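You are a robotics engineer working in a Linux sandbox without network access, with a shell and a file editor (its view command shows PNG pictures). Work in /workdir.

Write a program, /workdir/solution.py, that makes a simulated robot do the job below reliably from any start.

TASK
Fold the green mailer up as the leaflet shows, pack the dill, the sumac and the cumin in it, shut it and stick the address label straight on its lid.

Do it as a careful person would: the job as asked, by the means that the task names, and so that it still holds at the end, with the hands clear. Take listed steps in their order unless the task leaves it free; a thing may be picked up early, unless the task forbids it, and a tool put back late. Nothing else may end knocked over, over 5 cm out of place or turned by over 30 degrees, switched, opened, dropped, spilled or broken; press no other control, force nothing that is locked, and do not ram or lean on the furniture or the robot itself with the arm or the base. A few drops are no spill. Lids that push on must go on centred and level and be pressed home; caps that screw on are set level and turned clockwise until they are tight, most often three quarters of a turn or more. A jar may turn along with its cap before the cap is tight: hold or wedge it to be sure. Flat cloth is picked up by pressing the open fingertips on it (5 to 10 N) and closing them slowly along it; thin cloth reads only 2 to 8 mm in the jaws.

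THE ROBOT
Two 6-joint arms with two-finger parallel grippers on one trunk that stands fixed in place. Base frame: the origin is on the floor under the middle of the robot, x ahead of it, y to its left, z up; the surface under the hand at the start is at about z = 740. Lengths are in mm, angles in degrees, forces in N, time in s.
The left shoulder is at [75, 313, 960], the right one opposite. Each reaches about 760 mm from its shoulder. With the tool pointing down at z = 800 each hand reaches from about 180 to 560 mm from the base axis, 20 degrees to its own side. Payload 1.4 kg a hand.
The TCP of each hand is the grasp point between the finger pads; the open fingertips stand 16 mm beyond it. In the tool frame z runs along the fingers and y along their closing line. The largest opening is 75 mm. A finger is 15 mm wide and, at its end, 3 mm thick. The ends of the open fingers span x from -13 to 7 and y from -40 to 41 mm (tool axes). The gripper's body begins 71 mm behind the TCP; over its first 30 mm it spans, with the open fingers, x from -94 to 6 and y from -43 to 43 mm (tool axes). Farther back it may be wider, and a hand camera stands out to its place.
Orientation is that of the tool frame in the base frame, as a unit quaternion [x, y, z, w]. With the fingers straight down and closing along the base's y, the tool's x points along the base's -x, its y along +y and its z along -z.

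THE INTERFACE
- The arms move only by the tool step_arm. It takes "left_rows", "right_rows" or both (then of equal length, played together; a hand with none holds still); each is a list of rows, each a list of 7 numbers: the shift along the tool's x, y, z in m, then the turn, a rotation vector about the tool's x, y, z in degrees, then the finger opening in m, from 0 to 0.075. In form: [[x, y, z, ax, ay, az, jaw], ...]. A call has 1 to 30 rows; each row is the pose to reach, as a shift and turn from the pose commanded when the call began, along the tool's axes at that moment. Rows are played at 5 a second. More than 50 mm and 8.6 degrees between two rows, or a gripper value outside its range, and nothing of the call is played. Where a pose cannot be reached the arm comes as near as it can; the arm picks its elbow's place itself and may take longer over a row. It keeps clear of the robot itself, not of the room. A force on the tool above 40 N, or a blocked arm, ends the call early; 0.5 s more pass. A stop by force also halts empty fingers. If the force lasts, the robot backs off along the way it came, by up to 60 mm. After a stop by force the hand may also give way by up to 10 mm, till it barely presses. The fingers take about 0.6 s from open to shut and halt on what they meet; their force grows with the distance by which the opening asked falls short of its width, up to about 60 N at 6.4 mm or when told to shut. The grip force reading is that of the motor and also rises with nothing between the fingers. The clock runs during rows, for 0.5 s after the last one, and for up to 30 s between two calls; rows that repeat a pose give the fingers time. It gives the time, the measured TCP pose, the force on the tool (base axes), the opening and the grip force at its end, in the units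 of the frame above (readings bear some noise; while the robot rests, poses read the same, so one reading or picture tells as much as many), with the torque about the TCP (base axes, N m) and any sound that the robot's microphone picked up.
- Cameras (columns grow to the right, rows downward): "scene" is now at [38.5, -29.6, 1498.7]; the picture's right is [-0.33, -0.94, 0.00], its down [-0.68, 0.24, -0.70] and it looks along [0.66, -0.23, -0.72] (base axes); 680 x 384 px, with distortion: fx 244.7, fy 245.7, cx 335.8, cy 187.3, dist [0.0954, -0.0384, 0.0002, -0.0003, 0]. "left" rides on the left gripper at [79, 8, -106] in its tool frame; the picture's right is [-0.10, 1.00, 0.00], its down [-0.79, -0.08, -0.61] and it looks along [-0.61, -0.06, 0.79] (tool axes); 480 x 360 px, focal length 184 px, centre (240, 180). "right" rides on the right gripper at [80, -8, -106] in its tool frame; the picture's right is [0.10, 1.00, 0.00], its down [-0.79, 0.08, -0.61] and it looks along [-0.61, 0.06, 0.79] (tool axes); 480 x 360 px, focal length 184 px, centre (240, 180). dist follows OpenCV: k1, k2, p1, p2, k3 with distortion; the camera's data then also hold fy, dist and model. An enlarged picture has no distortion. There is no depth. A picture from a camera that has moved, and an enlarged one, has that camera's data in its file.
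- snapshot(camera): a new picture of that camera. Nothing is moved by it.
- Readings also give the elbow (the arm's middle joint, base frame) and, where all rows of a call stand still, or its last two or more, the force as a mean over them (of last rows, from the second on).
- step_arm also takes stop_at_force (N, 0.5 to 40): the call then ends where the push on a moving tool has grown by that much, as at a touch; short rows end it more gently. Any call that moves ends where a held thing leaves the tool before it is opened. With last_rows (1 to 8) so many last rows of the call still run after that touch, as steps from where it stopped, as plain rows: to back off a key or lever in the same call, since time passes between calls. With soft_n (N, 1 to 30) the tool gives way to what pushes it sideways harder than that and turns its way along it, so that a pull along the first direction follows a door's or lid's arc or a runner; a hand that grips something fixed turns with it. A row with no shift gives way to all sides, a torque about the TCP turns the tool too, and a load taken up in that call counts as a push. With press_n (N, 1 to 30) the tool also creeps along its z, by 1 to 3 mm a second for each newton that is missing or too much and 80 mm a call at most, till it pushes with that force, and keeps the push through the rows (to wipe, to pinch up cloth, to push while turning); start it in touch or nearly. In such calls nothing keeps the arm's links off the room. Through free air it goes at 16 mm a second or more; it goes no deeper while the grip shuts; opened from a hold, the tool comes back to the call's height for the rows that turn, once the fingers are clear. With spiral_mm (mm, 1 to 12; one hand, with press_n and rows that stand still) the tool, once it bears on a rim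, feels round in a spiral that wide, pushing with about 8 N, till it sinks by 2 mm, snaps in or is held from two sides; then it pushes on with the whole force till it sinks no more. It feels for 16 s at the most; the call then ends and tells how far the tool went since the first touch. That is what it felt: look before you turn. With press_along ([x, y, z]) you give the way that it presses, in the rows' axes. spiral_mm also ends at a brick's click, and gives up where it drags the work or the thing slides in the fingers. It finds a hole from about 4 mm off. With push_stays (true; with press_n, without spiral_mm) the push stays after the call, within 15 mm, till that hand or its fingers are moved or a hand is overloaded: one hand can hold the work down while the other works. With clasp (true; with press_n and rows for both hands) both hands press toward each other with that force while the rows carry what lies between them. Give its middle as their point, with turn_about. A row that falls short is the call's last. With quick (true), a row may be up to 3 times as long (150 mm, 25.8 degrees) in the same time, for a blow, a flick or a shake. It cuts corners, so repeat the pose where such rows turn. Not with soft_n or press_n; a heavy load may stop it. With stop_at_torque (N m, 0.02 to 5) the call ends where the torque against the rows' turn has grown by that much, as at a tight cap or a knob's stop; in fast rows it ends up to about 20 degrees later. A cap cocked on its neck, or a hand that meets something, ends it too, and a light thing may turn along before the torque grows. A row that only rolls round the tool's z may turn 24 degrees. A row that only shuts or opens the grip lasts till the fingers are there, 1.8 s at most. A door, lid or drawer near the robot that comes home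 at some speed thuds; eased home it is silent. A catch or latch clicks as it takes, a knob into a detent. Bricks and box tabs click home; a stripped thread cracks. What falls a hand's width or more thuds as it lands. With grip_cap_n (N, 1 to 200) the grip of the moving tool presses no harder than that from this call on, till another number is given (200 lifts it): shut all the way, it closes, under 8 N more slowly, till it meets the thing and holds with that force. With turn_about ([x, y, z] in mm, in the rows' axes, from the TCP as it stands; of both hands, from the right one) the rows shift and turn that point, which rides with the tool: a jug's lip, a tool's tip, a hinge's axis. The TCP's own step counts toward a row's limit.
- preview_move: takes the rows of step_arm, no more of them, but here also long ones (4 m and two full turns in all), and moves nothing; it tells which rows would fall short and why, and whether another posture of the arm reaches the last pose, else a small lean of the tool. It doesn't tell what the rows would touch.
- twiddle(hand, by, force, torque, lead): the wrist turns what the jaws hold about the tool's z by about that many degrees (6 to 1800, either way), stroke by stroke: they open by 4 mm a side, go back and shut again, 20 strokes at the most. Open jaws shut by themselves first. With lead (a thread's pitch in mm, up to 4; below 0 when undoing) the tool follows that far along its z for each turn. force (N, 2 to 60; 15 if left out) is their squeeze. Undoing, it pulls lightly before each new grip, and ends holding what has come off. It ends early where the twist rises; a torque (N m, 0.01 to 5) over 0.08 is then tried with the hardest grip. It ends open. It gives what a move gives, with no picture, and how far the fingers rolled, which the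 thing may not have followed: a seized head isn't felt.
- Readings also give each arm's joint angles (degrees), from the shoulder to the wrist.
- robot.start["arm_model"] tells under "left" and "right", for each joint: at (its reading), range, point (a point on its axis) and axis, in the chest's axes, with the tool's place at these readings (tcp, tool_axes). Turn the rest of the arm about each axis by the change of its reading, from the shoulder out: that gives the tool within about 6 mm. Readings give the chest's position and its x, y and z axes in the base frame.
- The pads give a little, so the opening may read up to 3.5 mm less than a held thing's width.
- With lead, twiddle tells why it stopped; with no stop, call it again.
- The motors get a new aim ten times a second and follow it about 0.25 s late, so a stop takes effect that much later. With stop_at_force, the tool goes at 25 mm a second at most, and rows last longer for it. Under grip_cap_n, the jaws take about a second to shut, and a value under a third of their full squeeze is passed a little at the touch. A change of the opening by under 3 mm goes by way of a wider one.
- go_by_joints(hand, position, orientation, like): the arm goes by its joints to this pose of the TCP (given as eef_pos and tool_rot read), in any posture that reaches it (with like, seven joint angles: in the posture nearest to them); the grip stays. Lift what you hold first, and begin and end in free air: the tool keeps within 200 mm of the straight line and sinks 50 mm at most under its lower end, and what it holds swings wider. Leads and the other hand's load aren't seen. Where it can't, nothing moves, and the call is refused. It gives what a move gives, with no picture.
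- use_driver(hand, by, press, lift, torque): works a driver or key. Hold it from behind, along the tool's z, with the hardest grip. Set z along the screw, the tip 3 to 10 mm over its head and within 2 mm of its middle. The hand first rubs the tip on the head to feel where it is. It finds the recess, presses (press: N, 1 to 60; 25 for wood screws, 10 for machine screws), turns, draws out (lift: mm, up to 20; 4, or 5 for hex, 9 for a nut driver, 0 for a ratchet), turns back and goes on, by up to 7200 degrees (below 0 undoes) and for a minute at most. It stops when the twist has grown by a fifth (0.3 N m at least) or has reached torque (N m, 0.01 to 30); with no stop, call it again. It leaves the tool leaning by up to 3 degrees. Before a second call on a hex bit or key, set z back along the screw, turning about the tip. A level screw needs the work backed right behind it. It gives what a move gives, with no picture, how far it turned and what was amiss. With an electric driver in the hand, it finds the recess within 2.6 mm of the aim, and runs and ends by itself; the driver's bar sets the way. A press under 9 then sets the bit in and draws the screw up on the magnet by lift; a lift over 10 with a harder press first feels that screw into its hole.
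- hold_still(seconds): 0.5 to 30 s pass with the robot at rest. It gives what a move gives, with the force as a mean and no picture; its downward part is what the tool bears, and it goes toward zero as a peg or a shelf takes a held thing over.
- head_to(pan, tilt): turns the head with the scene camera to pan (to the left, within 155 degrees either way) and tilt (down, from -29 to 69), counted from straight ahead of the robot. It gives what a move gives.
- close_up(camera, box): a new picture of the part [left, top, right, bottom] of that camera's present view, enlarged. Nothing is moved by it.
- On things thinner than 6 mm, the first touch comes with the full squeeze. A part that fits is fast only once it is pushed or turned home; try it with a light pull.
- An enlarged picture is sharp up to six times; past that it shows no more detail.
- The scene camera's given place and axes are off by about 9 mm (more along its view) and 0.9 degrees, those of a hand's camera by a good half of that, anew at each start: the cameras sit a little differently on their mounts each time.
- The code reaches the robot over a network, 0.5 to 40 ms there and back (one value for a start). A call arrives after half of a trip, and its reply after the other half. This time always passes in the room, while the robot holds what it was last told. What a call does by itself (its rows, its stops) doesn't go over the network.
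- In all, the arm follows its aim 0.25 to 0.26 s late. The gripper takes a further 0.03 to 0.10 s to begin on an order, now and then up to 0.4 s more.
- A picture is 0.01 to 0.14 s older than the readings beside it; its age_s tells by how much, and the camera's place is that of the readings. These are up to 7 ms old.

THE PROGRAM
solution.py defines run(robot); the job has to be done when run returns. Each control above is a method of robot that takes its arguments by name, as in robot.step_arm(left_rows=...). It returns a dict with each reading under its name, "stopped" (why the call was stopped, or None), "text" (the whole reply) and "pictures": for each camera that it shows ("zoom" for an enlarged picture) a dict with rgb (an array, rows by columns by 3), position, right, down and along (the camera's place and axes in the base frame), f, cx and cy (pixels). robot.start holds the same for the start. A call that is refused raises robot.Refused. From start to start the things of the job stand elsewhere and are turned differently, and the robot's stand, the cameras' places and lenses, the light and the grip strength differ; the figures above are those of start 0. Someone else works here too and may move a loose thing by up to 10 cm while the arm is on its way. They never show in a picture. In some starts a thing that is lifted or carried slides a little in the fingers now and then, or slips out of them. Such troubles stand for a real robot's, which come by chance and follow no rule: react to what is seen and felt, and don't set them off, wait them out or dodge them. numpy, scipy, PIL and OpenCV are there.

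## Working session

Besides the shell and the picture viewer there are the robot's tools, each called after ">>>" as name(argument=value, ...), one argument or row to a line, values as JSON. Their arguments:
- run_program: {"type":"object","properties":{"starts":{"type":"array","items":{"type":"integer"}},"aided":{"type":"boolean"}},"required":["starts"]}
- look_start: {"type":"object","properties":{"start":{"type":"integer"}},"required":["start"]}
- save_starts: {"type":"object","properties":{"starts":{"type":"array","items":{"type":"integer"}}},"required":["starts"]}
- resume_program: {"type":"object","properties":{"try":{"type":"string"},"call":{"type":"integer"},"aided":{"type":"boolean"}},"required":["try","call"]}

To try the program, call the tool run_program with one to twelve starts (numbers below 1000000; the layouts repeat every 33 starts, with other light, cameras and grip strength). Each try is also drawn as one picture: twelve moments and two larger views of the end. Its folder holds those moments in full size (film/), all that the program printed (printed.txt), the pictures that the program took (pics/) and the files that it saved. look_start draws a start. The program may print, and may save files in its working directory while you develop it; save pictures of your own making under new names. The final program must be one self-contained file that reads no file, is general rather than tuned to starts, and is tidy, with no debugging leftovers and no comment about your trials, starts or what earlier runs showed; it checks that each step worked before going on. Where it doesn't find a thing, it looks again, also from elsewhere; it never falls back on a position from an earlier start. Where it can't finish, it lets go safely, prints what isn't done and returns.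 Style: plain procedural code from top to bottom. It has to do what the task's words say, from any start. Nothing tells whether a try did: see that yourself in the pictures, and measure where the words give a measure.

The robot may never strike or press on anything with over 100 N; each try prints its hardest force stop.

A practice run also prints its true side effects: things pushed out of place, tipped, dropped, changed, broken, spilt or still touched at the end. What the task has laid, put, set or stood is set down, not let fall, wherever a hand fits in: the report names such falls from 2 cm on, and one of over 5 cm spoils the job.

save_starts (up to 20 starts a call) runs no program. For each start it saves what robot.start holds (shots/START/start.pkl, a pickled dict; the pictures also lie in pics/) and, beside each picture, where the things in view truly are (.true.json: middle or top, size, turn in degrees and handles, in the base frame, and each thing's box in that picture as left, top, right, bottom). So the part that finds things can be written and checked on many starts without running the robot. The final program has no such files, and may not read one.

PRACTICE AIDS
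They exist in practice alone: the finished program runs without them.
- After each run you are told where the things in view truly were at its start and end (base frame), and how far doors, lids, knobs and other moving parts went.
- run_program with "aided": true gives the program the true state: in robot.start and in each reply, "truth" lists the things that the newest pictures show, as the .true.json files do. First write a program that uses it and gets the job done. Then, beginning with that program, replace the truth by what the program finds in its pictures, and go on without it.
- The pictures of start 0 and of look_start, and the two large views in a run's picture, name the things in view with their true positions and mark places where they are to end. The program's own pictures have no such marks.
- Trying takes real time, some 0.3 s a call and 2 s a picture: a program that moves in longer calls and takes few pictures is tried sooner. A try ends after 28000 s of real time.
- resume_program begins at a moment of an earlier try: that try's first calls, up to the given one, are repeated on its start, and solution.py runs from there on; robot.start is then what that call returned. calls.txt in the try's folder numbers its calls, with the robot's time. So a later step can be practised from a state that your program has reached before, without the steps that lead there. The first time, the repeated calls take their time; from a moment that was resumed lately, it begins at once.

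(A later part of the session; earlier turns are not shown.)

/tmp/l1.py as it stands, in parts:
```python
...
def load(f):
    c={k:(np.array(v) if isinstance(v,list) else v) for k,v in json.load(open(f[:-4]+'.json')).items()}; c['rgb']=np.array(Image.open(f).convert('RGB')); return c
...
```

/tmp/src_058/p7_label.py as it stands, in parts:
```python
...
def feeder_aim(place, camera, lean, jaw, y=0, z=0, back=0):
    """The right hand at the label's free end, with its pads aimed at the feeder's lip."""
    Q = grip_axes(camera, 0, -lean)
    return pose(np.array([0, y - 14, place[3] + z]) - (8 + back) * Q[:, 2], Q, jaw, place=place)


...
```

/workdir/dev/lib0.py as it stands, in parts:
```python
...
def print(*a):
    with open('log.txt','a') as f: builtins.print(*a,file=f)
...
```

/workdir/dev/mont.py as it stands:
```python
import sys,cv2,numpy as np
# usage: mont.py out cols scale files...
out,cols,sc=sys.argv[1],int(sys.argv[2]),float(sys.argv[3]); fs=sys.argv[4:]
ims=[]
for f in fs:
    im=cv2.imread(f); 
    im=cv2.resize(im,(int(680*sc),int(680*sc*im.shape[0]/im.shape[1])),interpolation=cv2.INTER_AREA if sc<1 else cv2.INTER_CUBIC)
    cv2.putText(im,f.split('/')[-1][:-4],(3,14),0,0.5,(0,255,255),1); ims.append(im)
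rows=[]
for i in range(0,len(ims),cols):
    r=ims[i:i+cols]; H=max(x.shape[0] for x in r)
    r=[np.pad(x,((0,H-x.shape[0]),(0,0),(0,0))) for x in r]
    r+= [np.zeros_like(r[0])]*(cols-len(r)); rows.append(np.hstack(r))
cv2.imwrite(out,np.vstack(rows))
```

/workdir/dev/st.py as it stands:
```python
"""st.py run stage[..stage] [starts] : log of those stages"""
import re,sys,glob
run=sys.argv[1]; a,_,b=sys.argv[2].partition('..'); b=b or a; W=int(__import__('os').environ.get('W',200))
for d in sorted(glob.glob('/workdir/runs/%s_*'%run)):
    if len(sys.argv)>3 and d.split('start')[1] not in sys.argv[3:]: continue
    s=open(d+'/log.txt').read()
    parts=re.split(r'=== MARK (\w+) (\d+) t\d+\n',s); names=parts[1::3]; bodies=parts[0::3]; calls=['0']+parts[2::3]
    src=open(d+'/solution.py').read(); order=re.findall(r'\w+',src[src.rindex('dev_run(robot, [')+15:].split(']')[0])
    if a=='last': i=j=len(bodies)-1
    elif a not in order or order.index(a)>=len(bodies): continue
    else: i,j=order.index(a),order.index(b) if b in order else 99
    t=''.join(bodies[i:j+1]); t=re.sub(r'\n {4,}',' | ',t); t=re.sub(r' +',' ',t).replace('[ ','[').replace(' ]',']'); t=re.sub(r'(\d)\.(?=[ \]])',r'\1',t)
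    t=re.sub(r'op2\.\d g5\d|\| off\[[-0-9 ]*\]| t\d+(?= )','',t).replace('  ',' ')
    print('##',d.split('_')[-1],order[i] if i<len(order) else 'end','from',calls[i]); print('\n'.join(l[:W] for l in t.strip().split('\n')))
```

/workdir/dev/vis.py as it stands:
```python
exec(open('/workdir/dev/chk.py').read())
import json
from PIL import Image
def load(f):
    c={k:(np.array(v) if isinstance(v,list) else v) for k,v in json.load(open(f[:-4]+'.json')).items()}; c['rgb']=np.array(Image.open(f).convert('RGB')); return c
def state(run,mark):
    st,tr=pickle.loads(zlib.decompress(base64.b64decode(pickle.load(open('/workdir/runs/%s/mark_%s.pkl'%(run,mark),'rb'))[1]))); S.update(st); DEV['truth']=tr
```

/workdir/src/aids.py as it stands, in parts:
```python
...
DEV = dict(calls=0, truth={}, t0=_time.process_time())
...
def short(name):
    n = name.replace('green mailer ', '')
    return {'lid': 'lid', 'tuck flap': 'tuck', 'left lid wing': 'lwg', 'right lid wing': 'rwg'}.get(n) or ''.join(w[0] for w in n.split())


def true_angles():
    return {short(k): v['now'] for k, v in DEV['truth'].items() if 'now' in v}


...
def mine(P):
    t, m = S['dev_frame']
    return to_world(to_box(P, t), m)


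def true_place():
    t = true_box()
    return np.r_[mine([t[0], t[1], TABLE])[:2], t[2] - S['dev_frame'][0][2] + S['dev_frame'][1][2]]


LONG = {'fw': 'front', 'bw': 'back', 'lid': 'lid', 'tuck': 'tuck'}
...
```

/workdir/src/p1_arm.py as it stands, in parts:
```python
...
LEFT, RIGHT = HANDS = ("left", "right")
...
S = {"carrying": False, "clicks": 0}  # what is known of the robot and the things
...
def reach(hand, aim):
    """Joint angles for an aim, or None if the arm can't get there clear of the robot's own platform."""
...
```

```bash
cd /workdir && for r in 060_start19 060_start3 060_start24 061_start27 061_start18 061_start7 061_start2 061_start22; do s=${r#*start}; W=200 python3 dev/st.py ${r%_*} roll_left..roll_right $s | grep -E "^##|rolled|low L|low R|pinched|press|click|open" | sed -E 's/ R\[(8|9)[0-9] [^|]*\|/ |/; s/L\[-(8|9)[0-9] [^|]* R\[/R[/; s/box\[[^]]*\]//; s/ TEXT.*click.*/ CLICK/' | cut -c1-130; done
```

```text
## start19 roll_left from 245
#258 rolled L[-76 -12 10] e[2 0 0] F[-1 -2 2] op36.8 g0 | low=90 lwt=90 liw=58
#261 low L[-81 -11 9] e[-1 1 0] F[5 2 -4] op36.0 g1 | lfe=90 low=88 lwt=91 liw=60 off[-2 2 0] 
#264 pinched L[-92 -13 9] e[-3 -1 -1] F[-2 -1 1] op8.5 g21 | low=90 lwt=73 liw=107  off[-3 2 0] 
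#266 press L[-93 -15 5] e[-4 -3 -1] F[-1 -2 11] op9.7 g0 | lwt=77 liw=103 off[-4 2 0] 
#268 press L[-94 -15 5] e[-5 -3 0] F[-1 -2 18] op9.7 g0 
#271 low L[-79 -11 9] e[1 1 0] F[-5 -3 1] op35.7 g1 
#273 pinched L[-91 -14 9] e[-3 -2 -1] F[-3 -1 0] op8.5 g33 | lwt=79 liw=101 off[-3 3 0] 
 #275 CLICK
#276 press L[-92 -15 6] e[-3 -3 0] F[-1 -1 13] op9.0 g23 
#278 open L[-98 -14 7] e[-9 -2 1] F[-5 -3 8] r[0 3 1] op29.2 g0 | liw=100 off[-3 3 0] 
#310 rolled R[75 -1 21] e[-3 11 11] F[2 -2 2] r[3 1 -1] op36.8 g1 | rwt=91 riw=50 off[-2 0 0] 
#315 low R[79 -8 10] e[-1 3 1] F[-2 3 -2] r[4 2 -1] op36.0 g0 | rfe=89 riw=58
 #318 CLICK
#318 pinched | rwt=80 riw=100
#320 open R[97 -15 5] e[7 -3 -5] F[3 -2 12] r[2 -1 -1] op30.1 g0
## start3 roll_left from 249
#262 rolled L[-77 -12 12] e[1 -1 2] F[-1 -1 3] op36.4 g0 | liw=52 lwt=95
#264 low L[-79 -13 10] e[0 -1 1] F[0 -2 2] op35.8 g0 | liw=55
#267 pinched L[-91 -13 10] e[-2 -1 0] F[-1 2 1] op9.3 g5 | liw=107 lwt=74 lfe=89
 #269 CLICK
#269 press L[-91 -13 6] e[-2 -1 0] F[-1 -1 10] op9.6 g6 | liw=98 lwt=82
#271 open L[-95 -13 5] e[-6 -1 -1] F[-3 -4 6] op30.2 g0
#301 rolled R[76 -4 21] e[-3 8 11] F[4 -2 3] r[2 1 -1] op36.3 g0 | rwt=95 riw=46 rbe=90
#304 low R[78 -10 11] e[-1 2 1] F[-2 2 0] r[2 2 -1] op36.2 g0 | riw=54
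#307 pinched | rwt=77 riw=103
 #309 CLICK
#309 press | rwt=82 riw=99 off[2 0 0] 
#311 open R[100 -12 4] e[11 0 -2] F[5 -3 14] r[2 -2 -1] op29.5 g0
## start24 roll_left from 243
#256 rolled L[-76 -11 12] e[2 1 2] F[-2 -2 2] op38.2 g7 | lwt=98 liw=48
#259 low L[-79 -12 10] e[1 0 0] F[3 3 -2] op36.4 g1 | lfe=94 liw=51
#262 pinched L[-92 -14 8] e[-3 -2 -2] F[-2 -2 0] op9.2 g5 | lfe=89 lwt=73 liw=107  off[-3 -1 0] 
 #264 CLICK
#264 press L[-93 -14 5] e[-4 -2 -1] F[-1 0 10] op9.3 g5 | lwt=81 liw=100 off[-3 -1 0] 
#267 open L[-99 -14 5] e[-10 -2 -1] F[-5 -4 10] op29.6 g0 
#299 rolled R[75 -5 17] e[-3 7 7] F[0 2 2] op36.7 g3 | rwt=98 riw=47
#304 low R[77 -9 11] e[-3 3 1] F[-2 3 -1] r[3 3 -1] op36.1 g2 | row=89 riw=51 rbe=89
 #307 CLICK
#307 pinched | rfe=89 rwt=81 riw=99  off[3 0 0] 
#309 open R[101 -18 6] e[12 -6 -4] F[3 -3 8] op29.8 g0 | riw=98 off[2 0 0]
## start27 roll_left from 250
#263 rolled L[-76 -11 12] e[2 1 2] F[-1 -2 1] op36.7 g0 | liw=57 lwt=91 low=90 lbe=90 fw=91
#266 low L[-80 -11 10] e[0 0 0] F[2 0 2] op36.0 g1 | liw=60
#269 pinched L[-91 -13 9] e[-1 -1 -1] F[-1 0 3] op9.4 g3 | liw=108 lfe=89 lwt=72
#271 press L[-91 -13 5] e[-2 -1 -1] F[-1 0 9] op9.5 g3 | rbe=91 liw=102 lwt=79 off[-2 1 0] 
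#273 press L[-92 -14 4] e[-3 -2 -1] F[-2 -3 18] op9.5 g3 
#276 low L[-79 -12 9] e[1 0 0] F[1 4 -2] op36.0 g0 | liw=100  off[-3 1 0] 
 #278 CLICK
#279 pinched L[-91 -17 8] e[-3 -5 -2] F[-2 -2 0] op9.2 g5 | lwt=80 off[-3 1 0] 
#281 open L[-90 -16 9] e[-1 -4 -1] F[-3 -3 1] op30.4 g0 | rfe=91 off[-3 1 0] | bw=83
#314 rolled R[76 -1 20] e[-2 11 10] F[3 -2 3] r[3 1 -1] op35.2 g1 | riw=52 rwt=92
#317 low R[78 -10 11] e[-2 2 1] F[-1 1 1] r[3 1 -1] op35.5 g0 | riw=59
#320 pinched | riw=104 rwt=76 rfe=89
 #322 CLICK
#322 press | riw=100 rwt=81
#324 open R[97 -12 5] e[8 0 -1] F[4 -1 21] r[3 -2 -1] op29.4 g0
## start18 roll_left from 239
#252 rolled L[-77 -11 12] e[2 1 1] F[-2 -2 2] op38.7 g7 | low=90 lwt=88 liw=59
#254 low L[-79 -12 10] e[1 0 1] F[-2 -3 2] op38.7 g1 | lfe=91 fw=90 low=88
#257 pinched L[-92 -13 9] e[-3 -1 -1] F[-2 -2 2] op12.9 g0 | lfe=89 low=90 lwt=73 liw=106  off[-3 1 1] 
#259 low L[-80 -11 9] e[-1 0 0] F[2 4 -2] op35.8 g0 
#262 pinched L[-93 -15 9] e[-4 -3 -1] F[1 3 0] op8.7 g28 | lwt=76 liw=105 off[-3 2 1] 
#265 press L[-92 -14 4] e[-4 -2 -2] F[-3 -3 7] op9.3 g8 
#267 press L[-93 -15 3] e[-4 -3 -2] F[0 1 19] op9.3 g8 | lwt=78 liw=102 off[-3 2 1] 
#270 low L[-78 -11 9] e[2 1 0] F[2 3 -1] op35.8 g0 
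#272 pinched L[-93 -17 9] e[-3 -5 -1] F[-1 0 2] op9.9 g2 | liw=101 off[-3 2 1] 
 #274 CLICK
#274 press L[-93 -16 6] e[-3 -4 0] F[0 1 6] op9.9 g1 | lwt=80 off[-3 2 1] 
#276 open L[-93 -15 5] e[-3 -3 -1] F[-2 -3 2] op30.0 g0 | liw=99 off[-3 1 1] 
#308 rolled R[75 1 20] e[-3 12 10] F[2 -2 3] r[3 1 -1] op37.2 g1 | riw=52 rwt=89
#313 low R[78 -8 10] e[-2 3 0] F[-3 2 -1] r[4 2 -2] op36.3 g1 | riw=60
#316 pinched | riw=102 rwt=78  off[3 -1 -1] 
#318 press R[93 -17 3] e[4 -5 -3] F[2 -5 25] op9.7 g0 
#320 press R[96 -21 -2] e[7 -9 -7] F[2 -2 28] op9.7 g0 
#325 low R[76 -15 9] e[-4 -3 -1] F[1 -2 0] op36.3 g1
 #327 CLICK
#327 pinched | 
#329 open | riw=100
## start7 roll_left from 245
#258 rolled L[-77 -11 11] e[2 1 0] F[-2 -2 2] op40.4 g0 | liw=47 lwt=98 low=90 lbe=90
#260 low L[-79 -11 10] e[1 1 1] F[-2 -2 3] op34.6 g0 | liw=52 lfe=89 low=89
#263 pinched L[-92 -14 9] e[-3 -2 -1] F[-2 -3 1] op12.5 g3 | liw=100 lwt=79 off[-2 0 0] 
#265 low L[-80 -11 10] e[-1 0 0] F[1 1 -2] op35.4 g0 |  off[-3 0 0] 
 #267 CLICK
#267 pinched L[-91 -13 9] e[-2 -1 -1] F[-3 -1 0] op9.3 g8 | liw=99 lwt=82 low=90
#269 open L[-90 -14 9] e[-2 -2 -1] F[-1 -1 1] op30.4 g0 
#301 rolled R[75 -1 19] e[-3 10 9] F[2 0 3] r[2 1 -2] op36.9 g1 | riw=46 rwt=97 rfe=89  off[-1 3 1] 
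#306 low R[78 -7 11] e[-2 5 1] F[-3 4 0] r[3 3 -2] op36.3 g1 | riw=51 off[0 2 1] 
#308 pinched | riw=108 rwt=72 rbe=89
 #311 CLICK
#311 press | riw=99 rwt=82
#313 open R[100 -13 4] e[10 -1 -2] F[5 -3 20] r[3 -1 -1] op29.9 g0
## start2 roll_left from 247
#260 rolled L[-77 -12 11] e[2 0 1] F[-1 -2 3] op37.0 g0 | liw=57 lwt=90
#262 low L[-79 -12 10] e[1 0 0] F[1 1 2] op36.1 g1 | liw=59 lfe=90 low=88
#265 pinched L[-90 -12 9] e[-1 0 -1] F[-3 -2 0] op9.0 g10 | liw=110 lwt=70 low=90
 #267 CLICK
#267 press L[-91 -13 7] e[-2 -1 1] F[-1 -2 14] op9.1 g10 | liw=100 lwt=80
#269 open L[-96 -13 7] e[-7 -1 1] F[-3 -1 13] op29.6 g0
#301 rolled R[75 -1 22] e[-4 11 12] F[2 -3 2] r[3 1 -1] op40.0 g0 | riw=48 rwt=90
#306 low R[78 -8 10] e[-2 4 0] F[-4 4 0] r[4 3 -2] op35.8 g1 | riw=59
 #309 CLICK
#309 pinched | riw=100 rwt=80 rfe=89  off[3 -2 -1] 
#312 open R[95 -16 4] e[6 -4 -6] F[-1 1 12] r[3 0 -1] op29.9 g0
## start22 roll_left from 244
#257 rolled L[-77 -11 11] e[1 1 1] F[-1 -1 2] op39.9 g2 | liw=49 lwt=97 low=90
#260 low L[-80 -10 9] e[0 1 0] F[3 3 2] op36.0 g1 | liw=53 lfe=93
#263 pinched L[-91 -12 9] e[-2 0 -1] F[-1 0 1] op9.2 g4 | liw=107 lwt=73 lfe=89
 #265 CLICK
#265 press L[-91 -13 6] e[-2 -1 0] F[-1 0 7] op9.6 g5 | liw=99 lwt=82
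#267 open L[-100 -13 5] e[-10 -1 -1] F[-4 -3 9] r[0 2 0] op29.7 g0
#300 rolled L[-93 -5 11] e[-5 -1 -3] F[-2 -3 7] op8.8 g42 | row=90 rwt=98 riw=56 rwg=9  off[-4 3 1] 
#304 low | rfe=89 row=89 rwt=96 rwg=-1  off[0 3 1] 
#307 pinched | rwt=72 riw=108 off[0 3 1] 
 #309 CLICK
#309 press | rwt=81 riw=99 off[0 2 1] 
#311 open R[94 -14 5] e[5 -2 -1] F[5 -3 6] op30.2 g0
```

```bash
cd /workdir && tail -14 runs/061_start22/log.txt | cut -c1-220; tail -12 runs/061_start22/calls.txt | tr '\n' ';'; P=runs/061_start22/pics; ls $P | grep png | tail -8 | tr '\n' ' '; python3 dev/mont.py /tmp/a.png 3 0.7 $(ls $P/*.png | tail -6); ls runs/061_start22/film
```

```text
{'liw': 96.3, 'lwt': 82.8, 'low': 89.5, 'rfe': 89.4, 'row': 89.5, 'rwt': 82.3, 'fw': 89.0, 'lfe': 89.4, 'lbe': 89.3, 'riw': 96.9, 'rbe': 89.4, 'bw': 91.4, 'lwg': 88.8, 'lid': 91.5, 'tuck': 88.0, 'rwg': 88.8}
{'liw': 96.3, 'lwt': 82.8, 'low': 89.5, 'rfe': 89.4, 'row': 89.5, 'rwt': 82.3, 'fw': 89.0, 'lfe': 89.4, 'lbe': 89.3, 'riw': 96.9, 'rbe': 89.4, 'bw': 91.4, 'lwg': 88.8, 'lid': 91.5, 'tuck': 88.0, 'rwg': 88.8}
=== MARK shut 547 t630
=== MARK turn_for_label 547 t630
label [ 338.2 -438.2  -98.8   75. ] 0 45
seen [ 339.  -437.9  -97.9   74.3] 1.0
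seen [ 340.4 -436.7  -97.7   75.2] 1.0
UNREACH right [449.8 -76.2  80.8] [ -32.2  -11.6  173.   -25.3   71.5 -105.1] 3.7
UNREACH right [449.8 -76.2  80.8] [ -31.5  -12.3  173.   -24.6   71.9 -104.5] 2.7
     label [454 -59 75] yaw -9.0 tilt 0 z [75 76] 
UNREACH right [449.8 -76.2  80.8] [ -31.5  -12.3  173.   -24.6   71.9 -104.5] 2.7
  #559 TEXT stopped in row 4 (right hand): the force on the tool passed its limit at 40 N (the readings are from after the stop); the commanded pose is now the measured one
  #559 STOPPED stopped in row 4 (right hand): the force on the tool passed its limit at 40 N (the readings are from after the stop); the commanded pose is now the measured one
TROUBLE a move was stopped
549 635.5 s step_arm;550 635.5 s snapshot;551 636.8 s step_arm;552 636.8 s snapshot;553 638.2 s step_arm;554 638.9 s step_arm;555 639.7 s step_arm;556 640.5 s step_arm;557 640.5 s close_up;558 640.5 s snapshot;559 642.5 s step_arm;560 642.5 s close_up;574_zoom.png 575_zoom.png 577_zoom.png 580_right.png 582_right.png 587_zoom.png 588_right.png 590_zoom.png 00_0s.png
01_87s.png
02_141s.png
03_247s.png
04_301s.png
05_338s.png
06_370s.png
07_417s.png
08_464s.png
09_501s.png
10_559s.png
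11_643s.png
```

View /tmp/a.png

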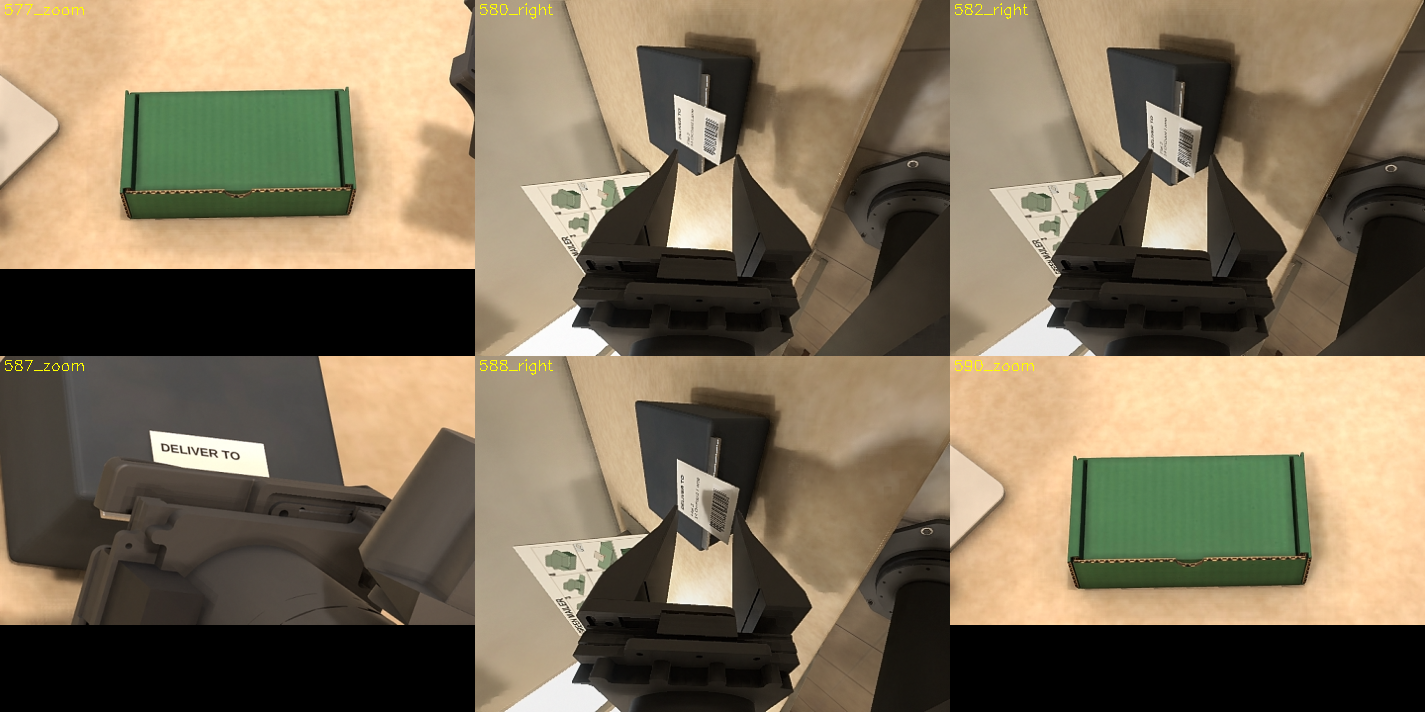

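```bash
cd /workdir && cat > /tmp/t.py <<'E'
exec(open('/workdir/dev/chk.py').read())
L=pickle.load(open('/workdir/dev/layouts.pkl','rb'))
print(S['model'][RIGHT]['range'].tolist())
for s in sorted(L):
    t=L[s]['T']['address label']; place=np.r_[t['centre'][:2],t['yaw'],75]
    out=[]
    for cam in(0,180):
      for lean in (60,55,50,45,40,35,30):
        qs=[reach(RIGHT,feeder_aim(place,cam,lean,30,*w)) for w in ((0,0,0),(0,0,35),(0,60,25),(10,60,0))]
        if all(q is not None for q in qs):
            out.append('%d/%d:%.0f'%(cam,lean,max(q[2] for q in qs)))
    if not out or not out[0].startswith('0/60') or int(out[0].split(':')[1])>155: print(s,place[:3],*out)
E
python3 /tmp/t.py
```

```text
[[-148.0, 173.0], [-88.0, 118.0], [2.0, 175.0], [-88.0, 88.0], [2.0, 178.0], [-118.0, 118.0]]
0 [ 453. -445.  -58.] 180/60:112 180/55:111 180/50:109 180/45:107 180/40:105 180/35:102 180/30:99
2 [ 457. -256.  -95.] 0/60:164 0/55:160 0/50:155 0/45:150 0/40:144 0/35:138 0/30:132 180/60:172 180/55:168 180/50:163 180/45:157 180/40:151 180/35:145 180/30:139
3 [ 379. -282.  -56.] 180/60:158 180/55:155 180/50:153 180/45:150 180/40:146 180/35:143 180/30:139
4 [ 399. -415.  -78.] 180/55:149 180/50:146 180/45:142 180/40:139 180/35:135 180/30:131
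6 [ 371. -300. -117.] 0/55:160 0/50:157 0/45:154 0/40:151 0/35:147 0/30:143
8 [ 384. -281. -103.] 0/50:165 0/45:160 0/40:155 0/35:151 0/30:146 180/45:171 180/40:165 180/35:160 180/30:155
11 [ 450. -391.  -74.] 180/60:147 180/55:143 180/50:140 180/45:136 180/40:131 180/35:127 180/30:122
12 [ 460. -213.  -82.] 0/60:166 0/55:162 0/50:157 0/45:151 0/40:145 0/35:139 0/30:133 180/60:169 180/55:165 180/50:160 180/45:154 180/40:148 180/35:142 180/30:135
13 [ 605. -382.  -55.] 180/60:91 180/55:87 180/50:83 180/45:78 180/40:73 180/35:66 180/30:58
15 [ 556. -420.  -63.] 180/60:108 180/55:104 180/50:100 180/45:96 180/40:91 180/35:86 180/30:80
16 [ 433. -364.  -80.] 0/55:171 0/50:166 0/45:161 0/40:155 0/35:149 0/30:143 180/60:161 180/55:157 180/50:153 180/45:148 180/40:143 180/35:138 180/30:133
17 [ 498. -358. -106.] 0/60:156 0/55:152 0/50:147 0/45:142 0/40:136 0/35:130 0/30:124 180/60:162 180/55:158 180/50:153 180/45:148 180/40:142 180/35:135 180/30:128
18 [ 458. -417.  -54.] 180/60:113 180/55:111 180/50:110 180/45:108 180/40:106 180/35:103 180/30:100
19 [ 399. -329. -109.] 0/55:169 0/50:164 0/45:159 0/40:154 0/35:149 0/30:144 180/45:169 180/40:163 180/35:157 180/30:151
20 [ 450. -345.  -93.] 0/60:173 0/55:168 0/50:163 0/45:158 0/40:152 0/35:145 0/30:139 180/60:170 180/55:166 180/50:161 180/45:155 180/40:149 180/35:143 180/30:137
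21 [ 395. -344. -117.] 0/60:168 0/55:164 0/50:160 0/45:156 0/40:151 0/35:146 0/30:142 180/45:168 180/40:163 180/35:157 180/30:152
22 [ 337. -440.  -98.] 0/45:173 0/40:168 0/35:163 0/30:158 180/45:161 180/40:156 180/35:152 180/30:148
24 [ 344. -428.  -62.] 180/50:132 180/45:131 180/40:130 180/35:129 180/30:127
27 [ 474. -328.  -94.] 0/60:166 0/55:162 0/50:157 0/45:152 0/40:146 0/35:140 0/30:133 180/60:167 180/55:162 180/50:157 180/45:152 180/40:146 180/35:140 180/30:133
28 [ 432. -369. -103.] 0/55:169 0/50:164 0/45:159 0/40:153 0/35:147 0/30:140 180/55:171 180/50:166 180/45:160 180/40:154 180/35:148 180/30:142
29 [ 617. -435.  -53.] 180/60:69 180/55:65 180/50:60 180/45:54 180/40:46
30 [ 342. -341.  -59.] 180/50:150 180/45:148 180/40:146 180/35:144 180/30:141
```

```bash
cd /workdir && cat > dev/index.py <<'E'
"""builds dev/cases.pkl: one record for each collected look"""
exec(open('/workdir/dev/vis.py').read())
import os,re
out=[]
for d in sorted(glob.glob('/workdir/runs/0[5-9]*_start*')):
    run=os.path.basename(d)
    if int(run[:3])<58 or not os.path.exists(d+'/mark_calibrate_arms.pkl'): continue
    state(run,'calibrate_arms')
    calls=[(int(l.split()[0]),l.split()[3]) for l in open(d+'/calls.txt') if l.split()[0].isdigit()]
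    pics=sorted(glob.glob(d+'/pics/*.png'))
    snaps=[p for p in pics if not p.endswith('zoom.png') and not os.path.basename(p).startswith('000')]; zooms=[p for p in pics if p.endswith('zoom.png')]
    cs=[n for n,k in calls if k=='snapshot']; cz=[n for n,k in calls if k=='close_up']
    if len(cs)!=len(snaps) or len(cz)!=len(zooms): print('mismatch',run,len(cs),len(snaps),len(cz),len(zooms)); continue
    M=dict(zip(cs,snaps)); M.update(zip(cz,zooms))
    marks=sorted((pickle.load(open(f,'rb'))[0],os.path.basename(f)[5:-4]) for f in glob.glob(d+'/mark_*.pkl'))
    for f in sorted(glob.glob(d+'/c_*.pkl')):
        c=pickle.load(open(f,'rb')); n=c['call']; DEV['truth']=c['truth']
        stage=next((m for k,m in marks if k>=n),'last')
        m=c['truth']['green mailer']
        out.append(dict(run=run,call=n,tag=c['tag'],stage=stage,before=c['before'],pic=M.get(n),prev=M.get(n-1),q=c['q'],jaw=c['jaw'],aim=c['aim'],
            box=true_place(),fold={LONG[k]:v for k,v in true_angles().items()},fresh={LONG.get(short(k),k) for k in c['fresh']},tilt=m['tilt'],z=m['centre'][2]-741,
            head=S['head'],cal=S['cal'],model=S['model'],mount=S['mount'],edge=S['edge'],
            things={k:dict(v,mine=mine(np.array(v['centre'],float))) for k,v in c['truth'].items() if 'now' not in v},dyaw=S['dev_frame'][1][2]-S['dev_frame'][0][2]))
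pickle.dump(out,open('/workdir/dev/cases.pkl','wb')); print(len(out))
E
python3 dev/index.py; python3 - <<'E'
import pickle,subprocess
C=[c for c in pickle.load(open('/workdir/dev/cases.pkl','rb')) if c['run']=='061_start27' and c['before'] is not None]
print(len(C),[(c['call'],c['stage'],c['tag']) for c in C][:0])
import cv2,numpy as np
keep=[];seen=set()
for c in C:
    k=(c['stage'],c['tag'],sum(1 for x in keep if (x['stage'],x['tag'])==(c['stage'],c['tag'])))
    if c['tag']=='see' or k[2]>=2: continue
    keep.append(c)
print(len(keep))
ims=[]
for c in keep:
    im=cv2.resize(cv2.imread(c['pic']),(340,192),interpolation=cv2.INTER_AREA); cv2.putText(im,'%s %s'%(c['stage'],c['tag'] if c['tag']!=c['stage'] else ''),(2,12),0,.45,(0,255,255),1); ims.append(im)
ims=ims[2:]
while len(ims)%6: ims.append(ims[0]*0)
cv2.imwrite('/tmp/a.png',np.vstack([np.hstack(ims[i:i+6]) for i in range(0,len(ims),6)]))
E
```

```text
Traceback (most recent call last):
  File "/workdir/dev/index.py", line 23, in <module>
    things={k:dict(v,mine=mine(np.array(v['centre'],float))) for k,v in c['truth'].items() if 'now' not in v},dyaw=S['dev_frame'][1][2]-S['dev_frame'][0][2]))
                                        ~^^^^^^^^^^
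KeyError: 'centre'
Traceback (most recent call last):
  File "<stdin>", line 2, in <module>
FileNotFoundError: [Errno 2] No such file or directory: '/workdir/dev/cases.pkl'
```

View /tmp/a.png

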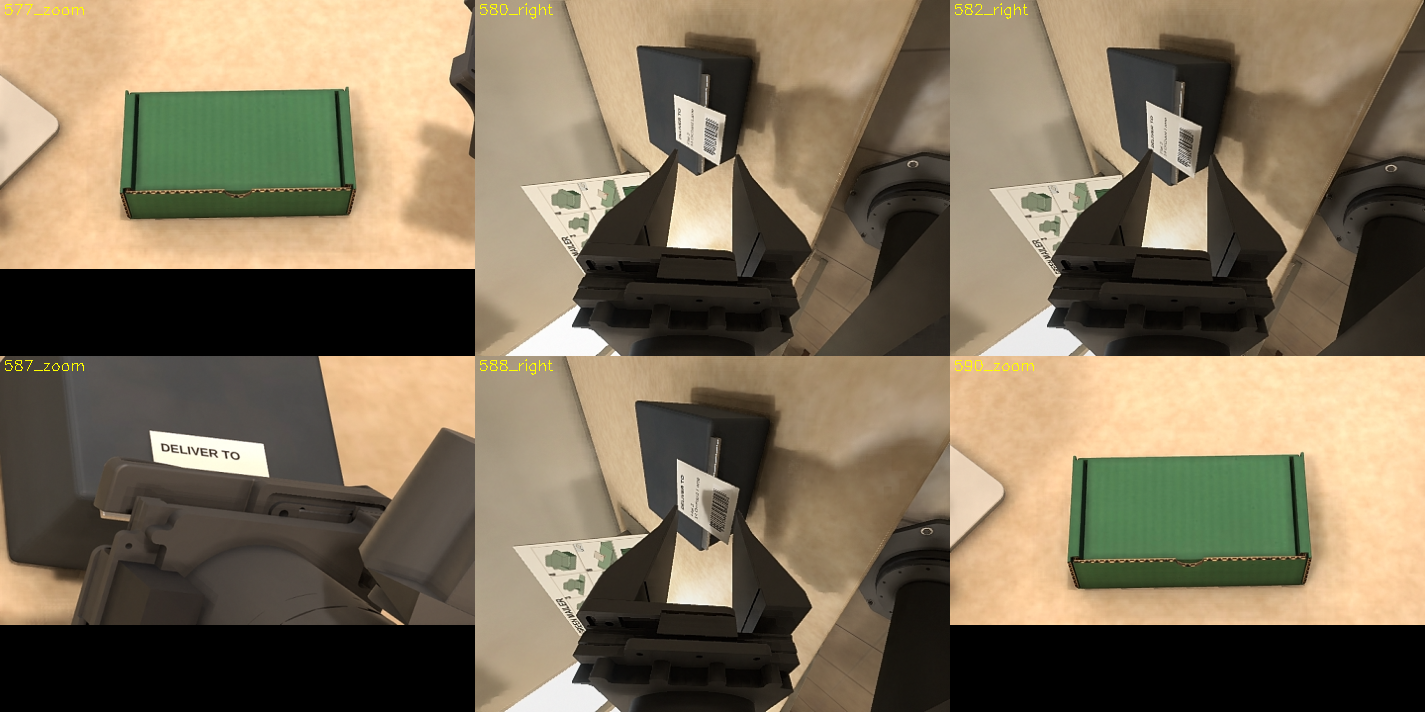

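```bash
cd /workdir && sed -i "s/if 'now' not in v}/if 'now' not in v and 'centre' in v}/" dev/index.py && python3 dev/index.py && cat > /tmp/m.py <<'E'
import pickle,subprocess
C=[c for c in pickle.load(open('/workdir/dev/cases.pkl','rb')) if c['run']=='061_start27' and c['before'] is not None]
import cv2,numpy as np
keep=[];seen=set()
for c in C:
    k=(c['stage'],c['tag'],sum(1 for x in keep if (x['stage'],x['tag'])==(c['stage'],c['tag'])))
    if c['tag']=='see' or k[2]>=2: continue
    keep.append(c)
print(len(C),len(keep))
ims=[]
for c in keep:
    im=cv2.resize(cv2.imread(c['pic']),(340,192),interpolation=cv2.INTER_AREA); cv2.putText(im,'%s %s'%(c['stage'],c['tag'] if c['tag']!=c['stage'] else ''),(2,12),0,.45,(0,255,255),1); ims.append(im)
ims=ims[1:]
while len(ims)%6: ims.append(ims[0]*0)
cv2.imwrite('/tmp/c.png',np.vstack([np.hstack(ims[i:i+6]) for i in range(0,len(ims),6)]))
E
python3 /tmp/m.py
```

```text
1299
60 38
```

View /tmp/c.png

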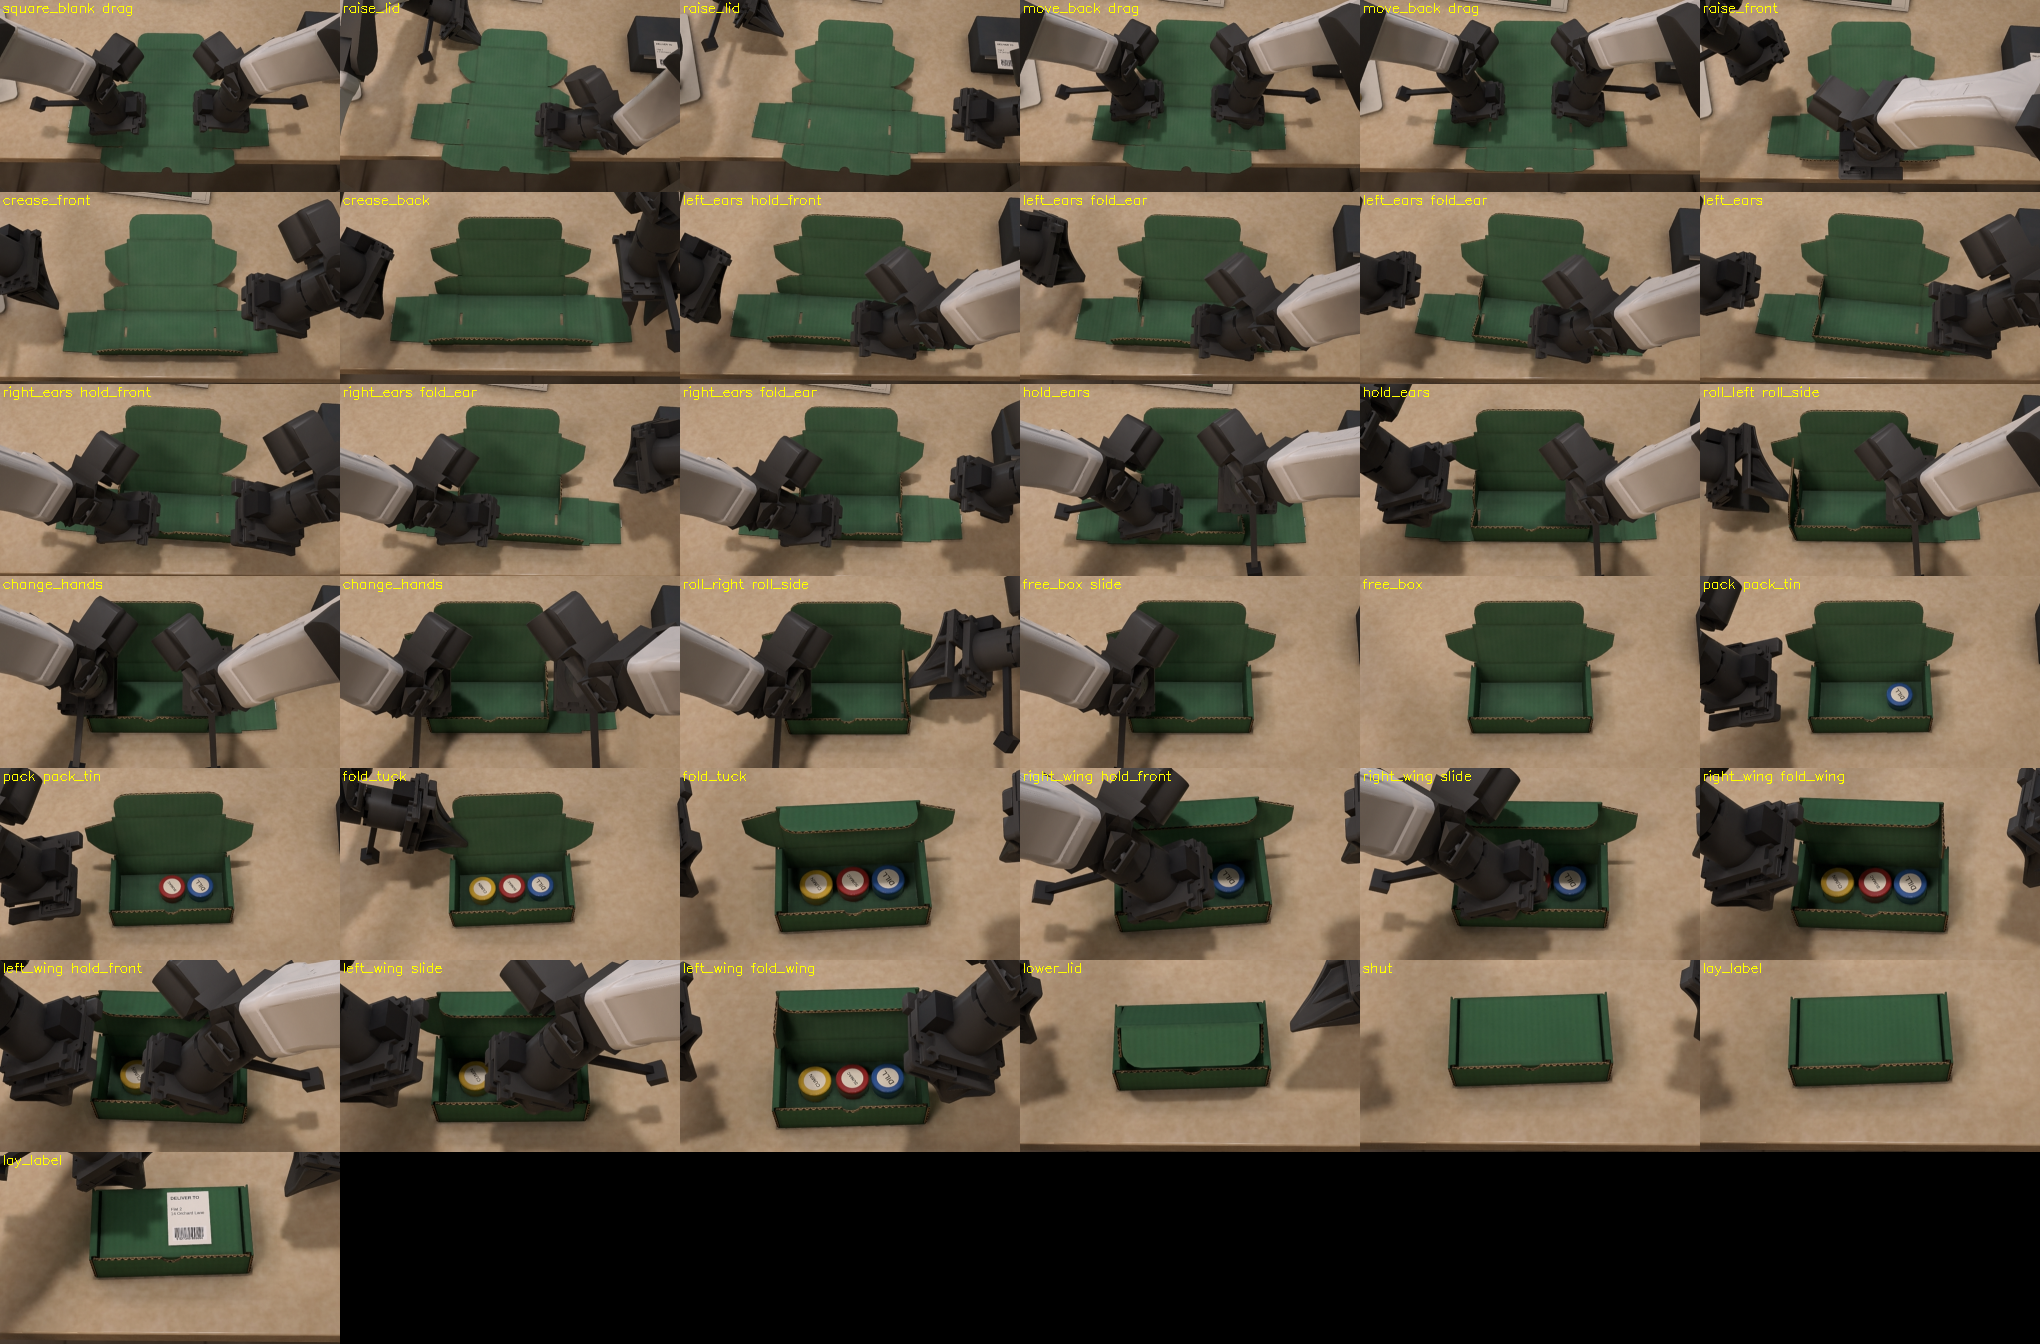

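```bash
cd /workdir && grep -n "BP" -A14 dev/geo.py | head -32 | cut -c1-260; python3 - <<'E'
import pickle,cv2,numpy as np
C=[c for c in pickle.load(open('/workdir/dev/cases.pkl','rb')) if c['run']=='061_start7' and c['before'] is not None]
g=lambda st,k=-1:[c for c in C if c['stage']==st][k]
ims=[cv2.resize(cv2.imread(c['pic'])[20:370,130:550],None,fx=1.6,fy=1.6,interpolation=cv2.INTER_CUBIC) for c in (g('left_ears'),g('free_box'),g('left_wing'),g('lower_lid'))]
cv2.imwrite('/tmp/c.png',np.vstack([np.hstack(ims[:2]),np.hstack(ims[2:])]))
E
```

```text
25:BP={k:np.array([(x,y,z) for x,y in v for z in(0,T)],float) for k,v in POLY.items()}
26-def panel_poses(A):
27-    out={'base':(np.zeros(3),np.eye(3))}
28-    for k,(par,(x,y),ax) in HINGE.items():
29-        p,R=out[par]; Q=rv(np.array(ax)*A.get(k,0)); o=np.array([x,y,T/2]); out[k]=(p+R@(o-Q@o),R@Q)
30-    return out
31-def on(A,k,P):
32-    p,R=panel_poses(A)[k]; return p+R@np.array(P,float)
33:PARTS={**{'L'+k:v for k,v in HP.items()},**{'R'+k:v for k,v in HP.items()},**BP}
34-FACES={}
35-for k,v in PARTS.items():
36-    H=ConvexHull(v); f={}
37-    for s,e in zip(H.simplices,H.equations): f.setdefault(tuple(e.round(3)),set()).update(s)
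38-    FACES[k]=[]
39-    for e,s in f.items():
40-        s=list(s); P=v[s]; c=P.mean(0); a=(P[0]-c)/np.linalg.norm(P[0]-c); b=np.cross(e[:3],a)
41-        FACES[k].append((np.array(e[:3]),P[np.argsort(np.arctan2((P-c)@b,(P-c)@a))]))
42-NRM={k:np.array([n for n,_ in f]) for k,f in FACES.items()}; EDG={}
43-for k,f in FACES.items():
44-    e=np.vstack([P-np.roll(P,1,0) for _,P in f]); e/=np.linalg.norm(e,axis=1)[:,None]; keep=[]
45-    for x in e:
46-        if all(abs(x@y)<0.995 for y in keep): keep.append(x)
47-    EDG[k]=np.array(keep)
--
68:                for b in BP: d(h+k,b)
69-            z=(P[h+k][0]+PARTS[h+k]@P[h+k][1].T)[:,2].min()
70-            if z<lim: out.append((round(float(z),1),h+k,'table'))
71-    if len(hands)==2:
72-        for a in HP:
73-            for b in HP: d('L'+a,'R'+b)
74-    return sorted(out)
75-def brief(D,n=8):
```

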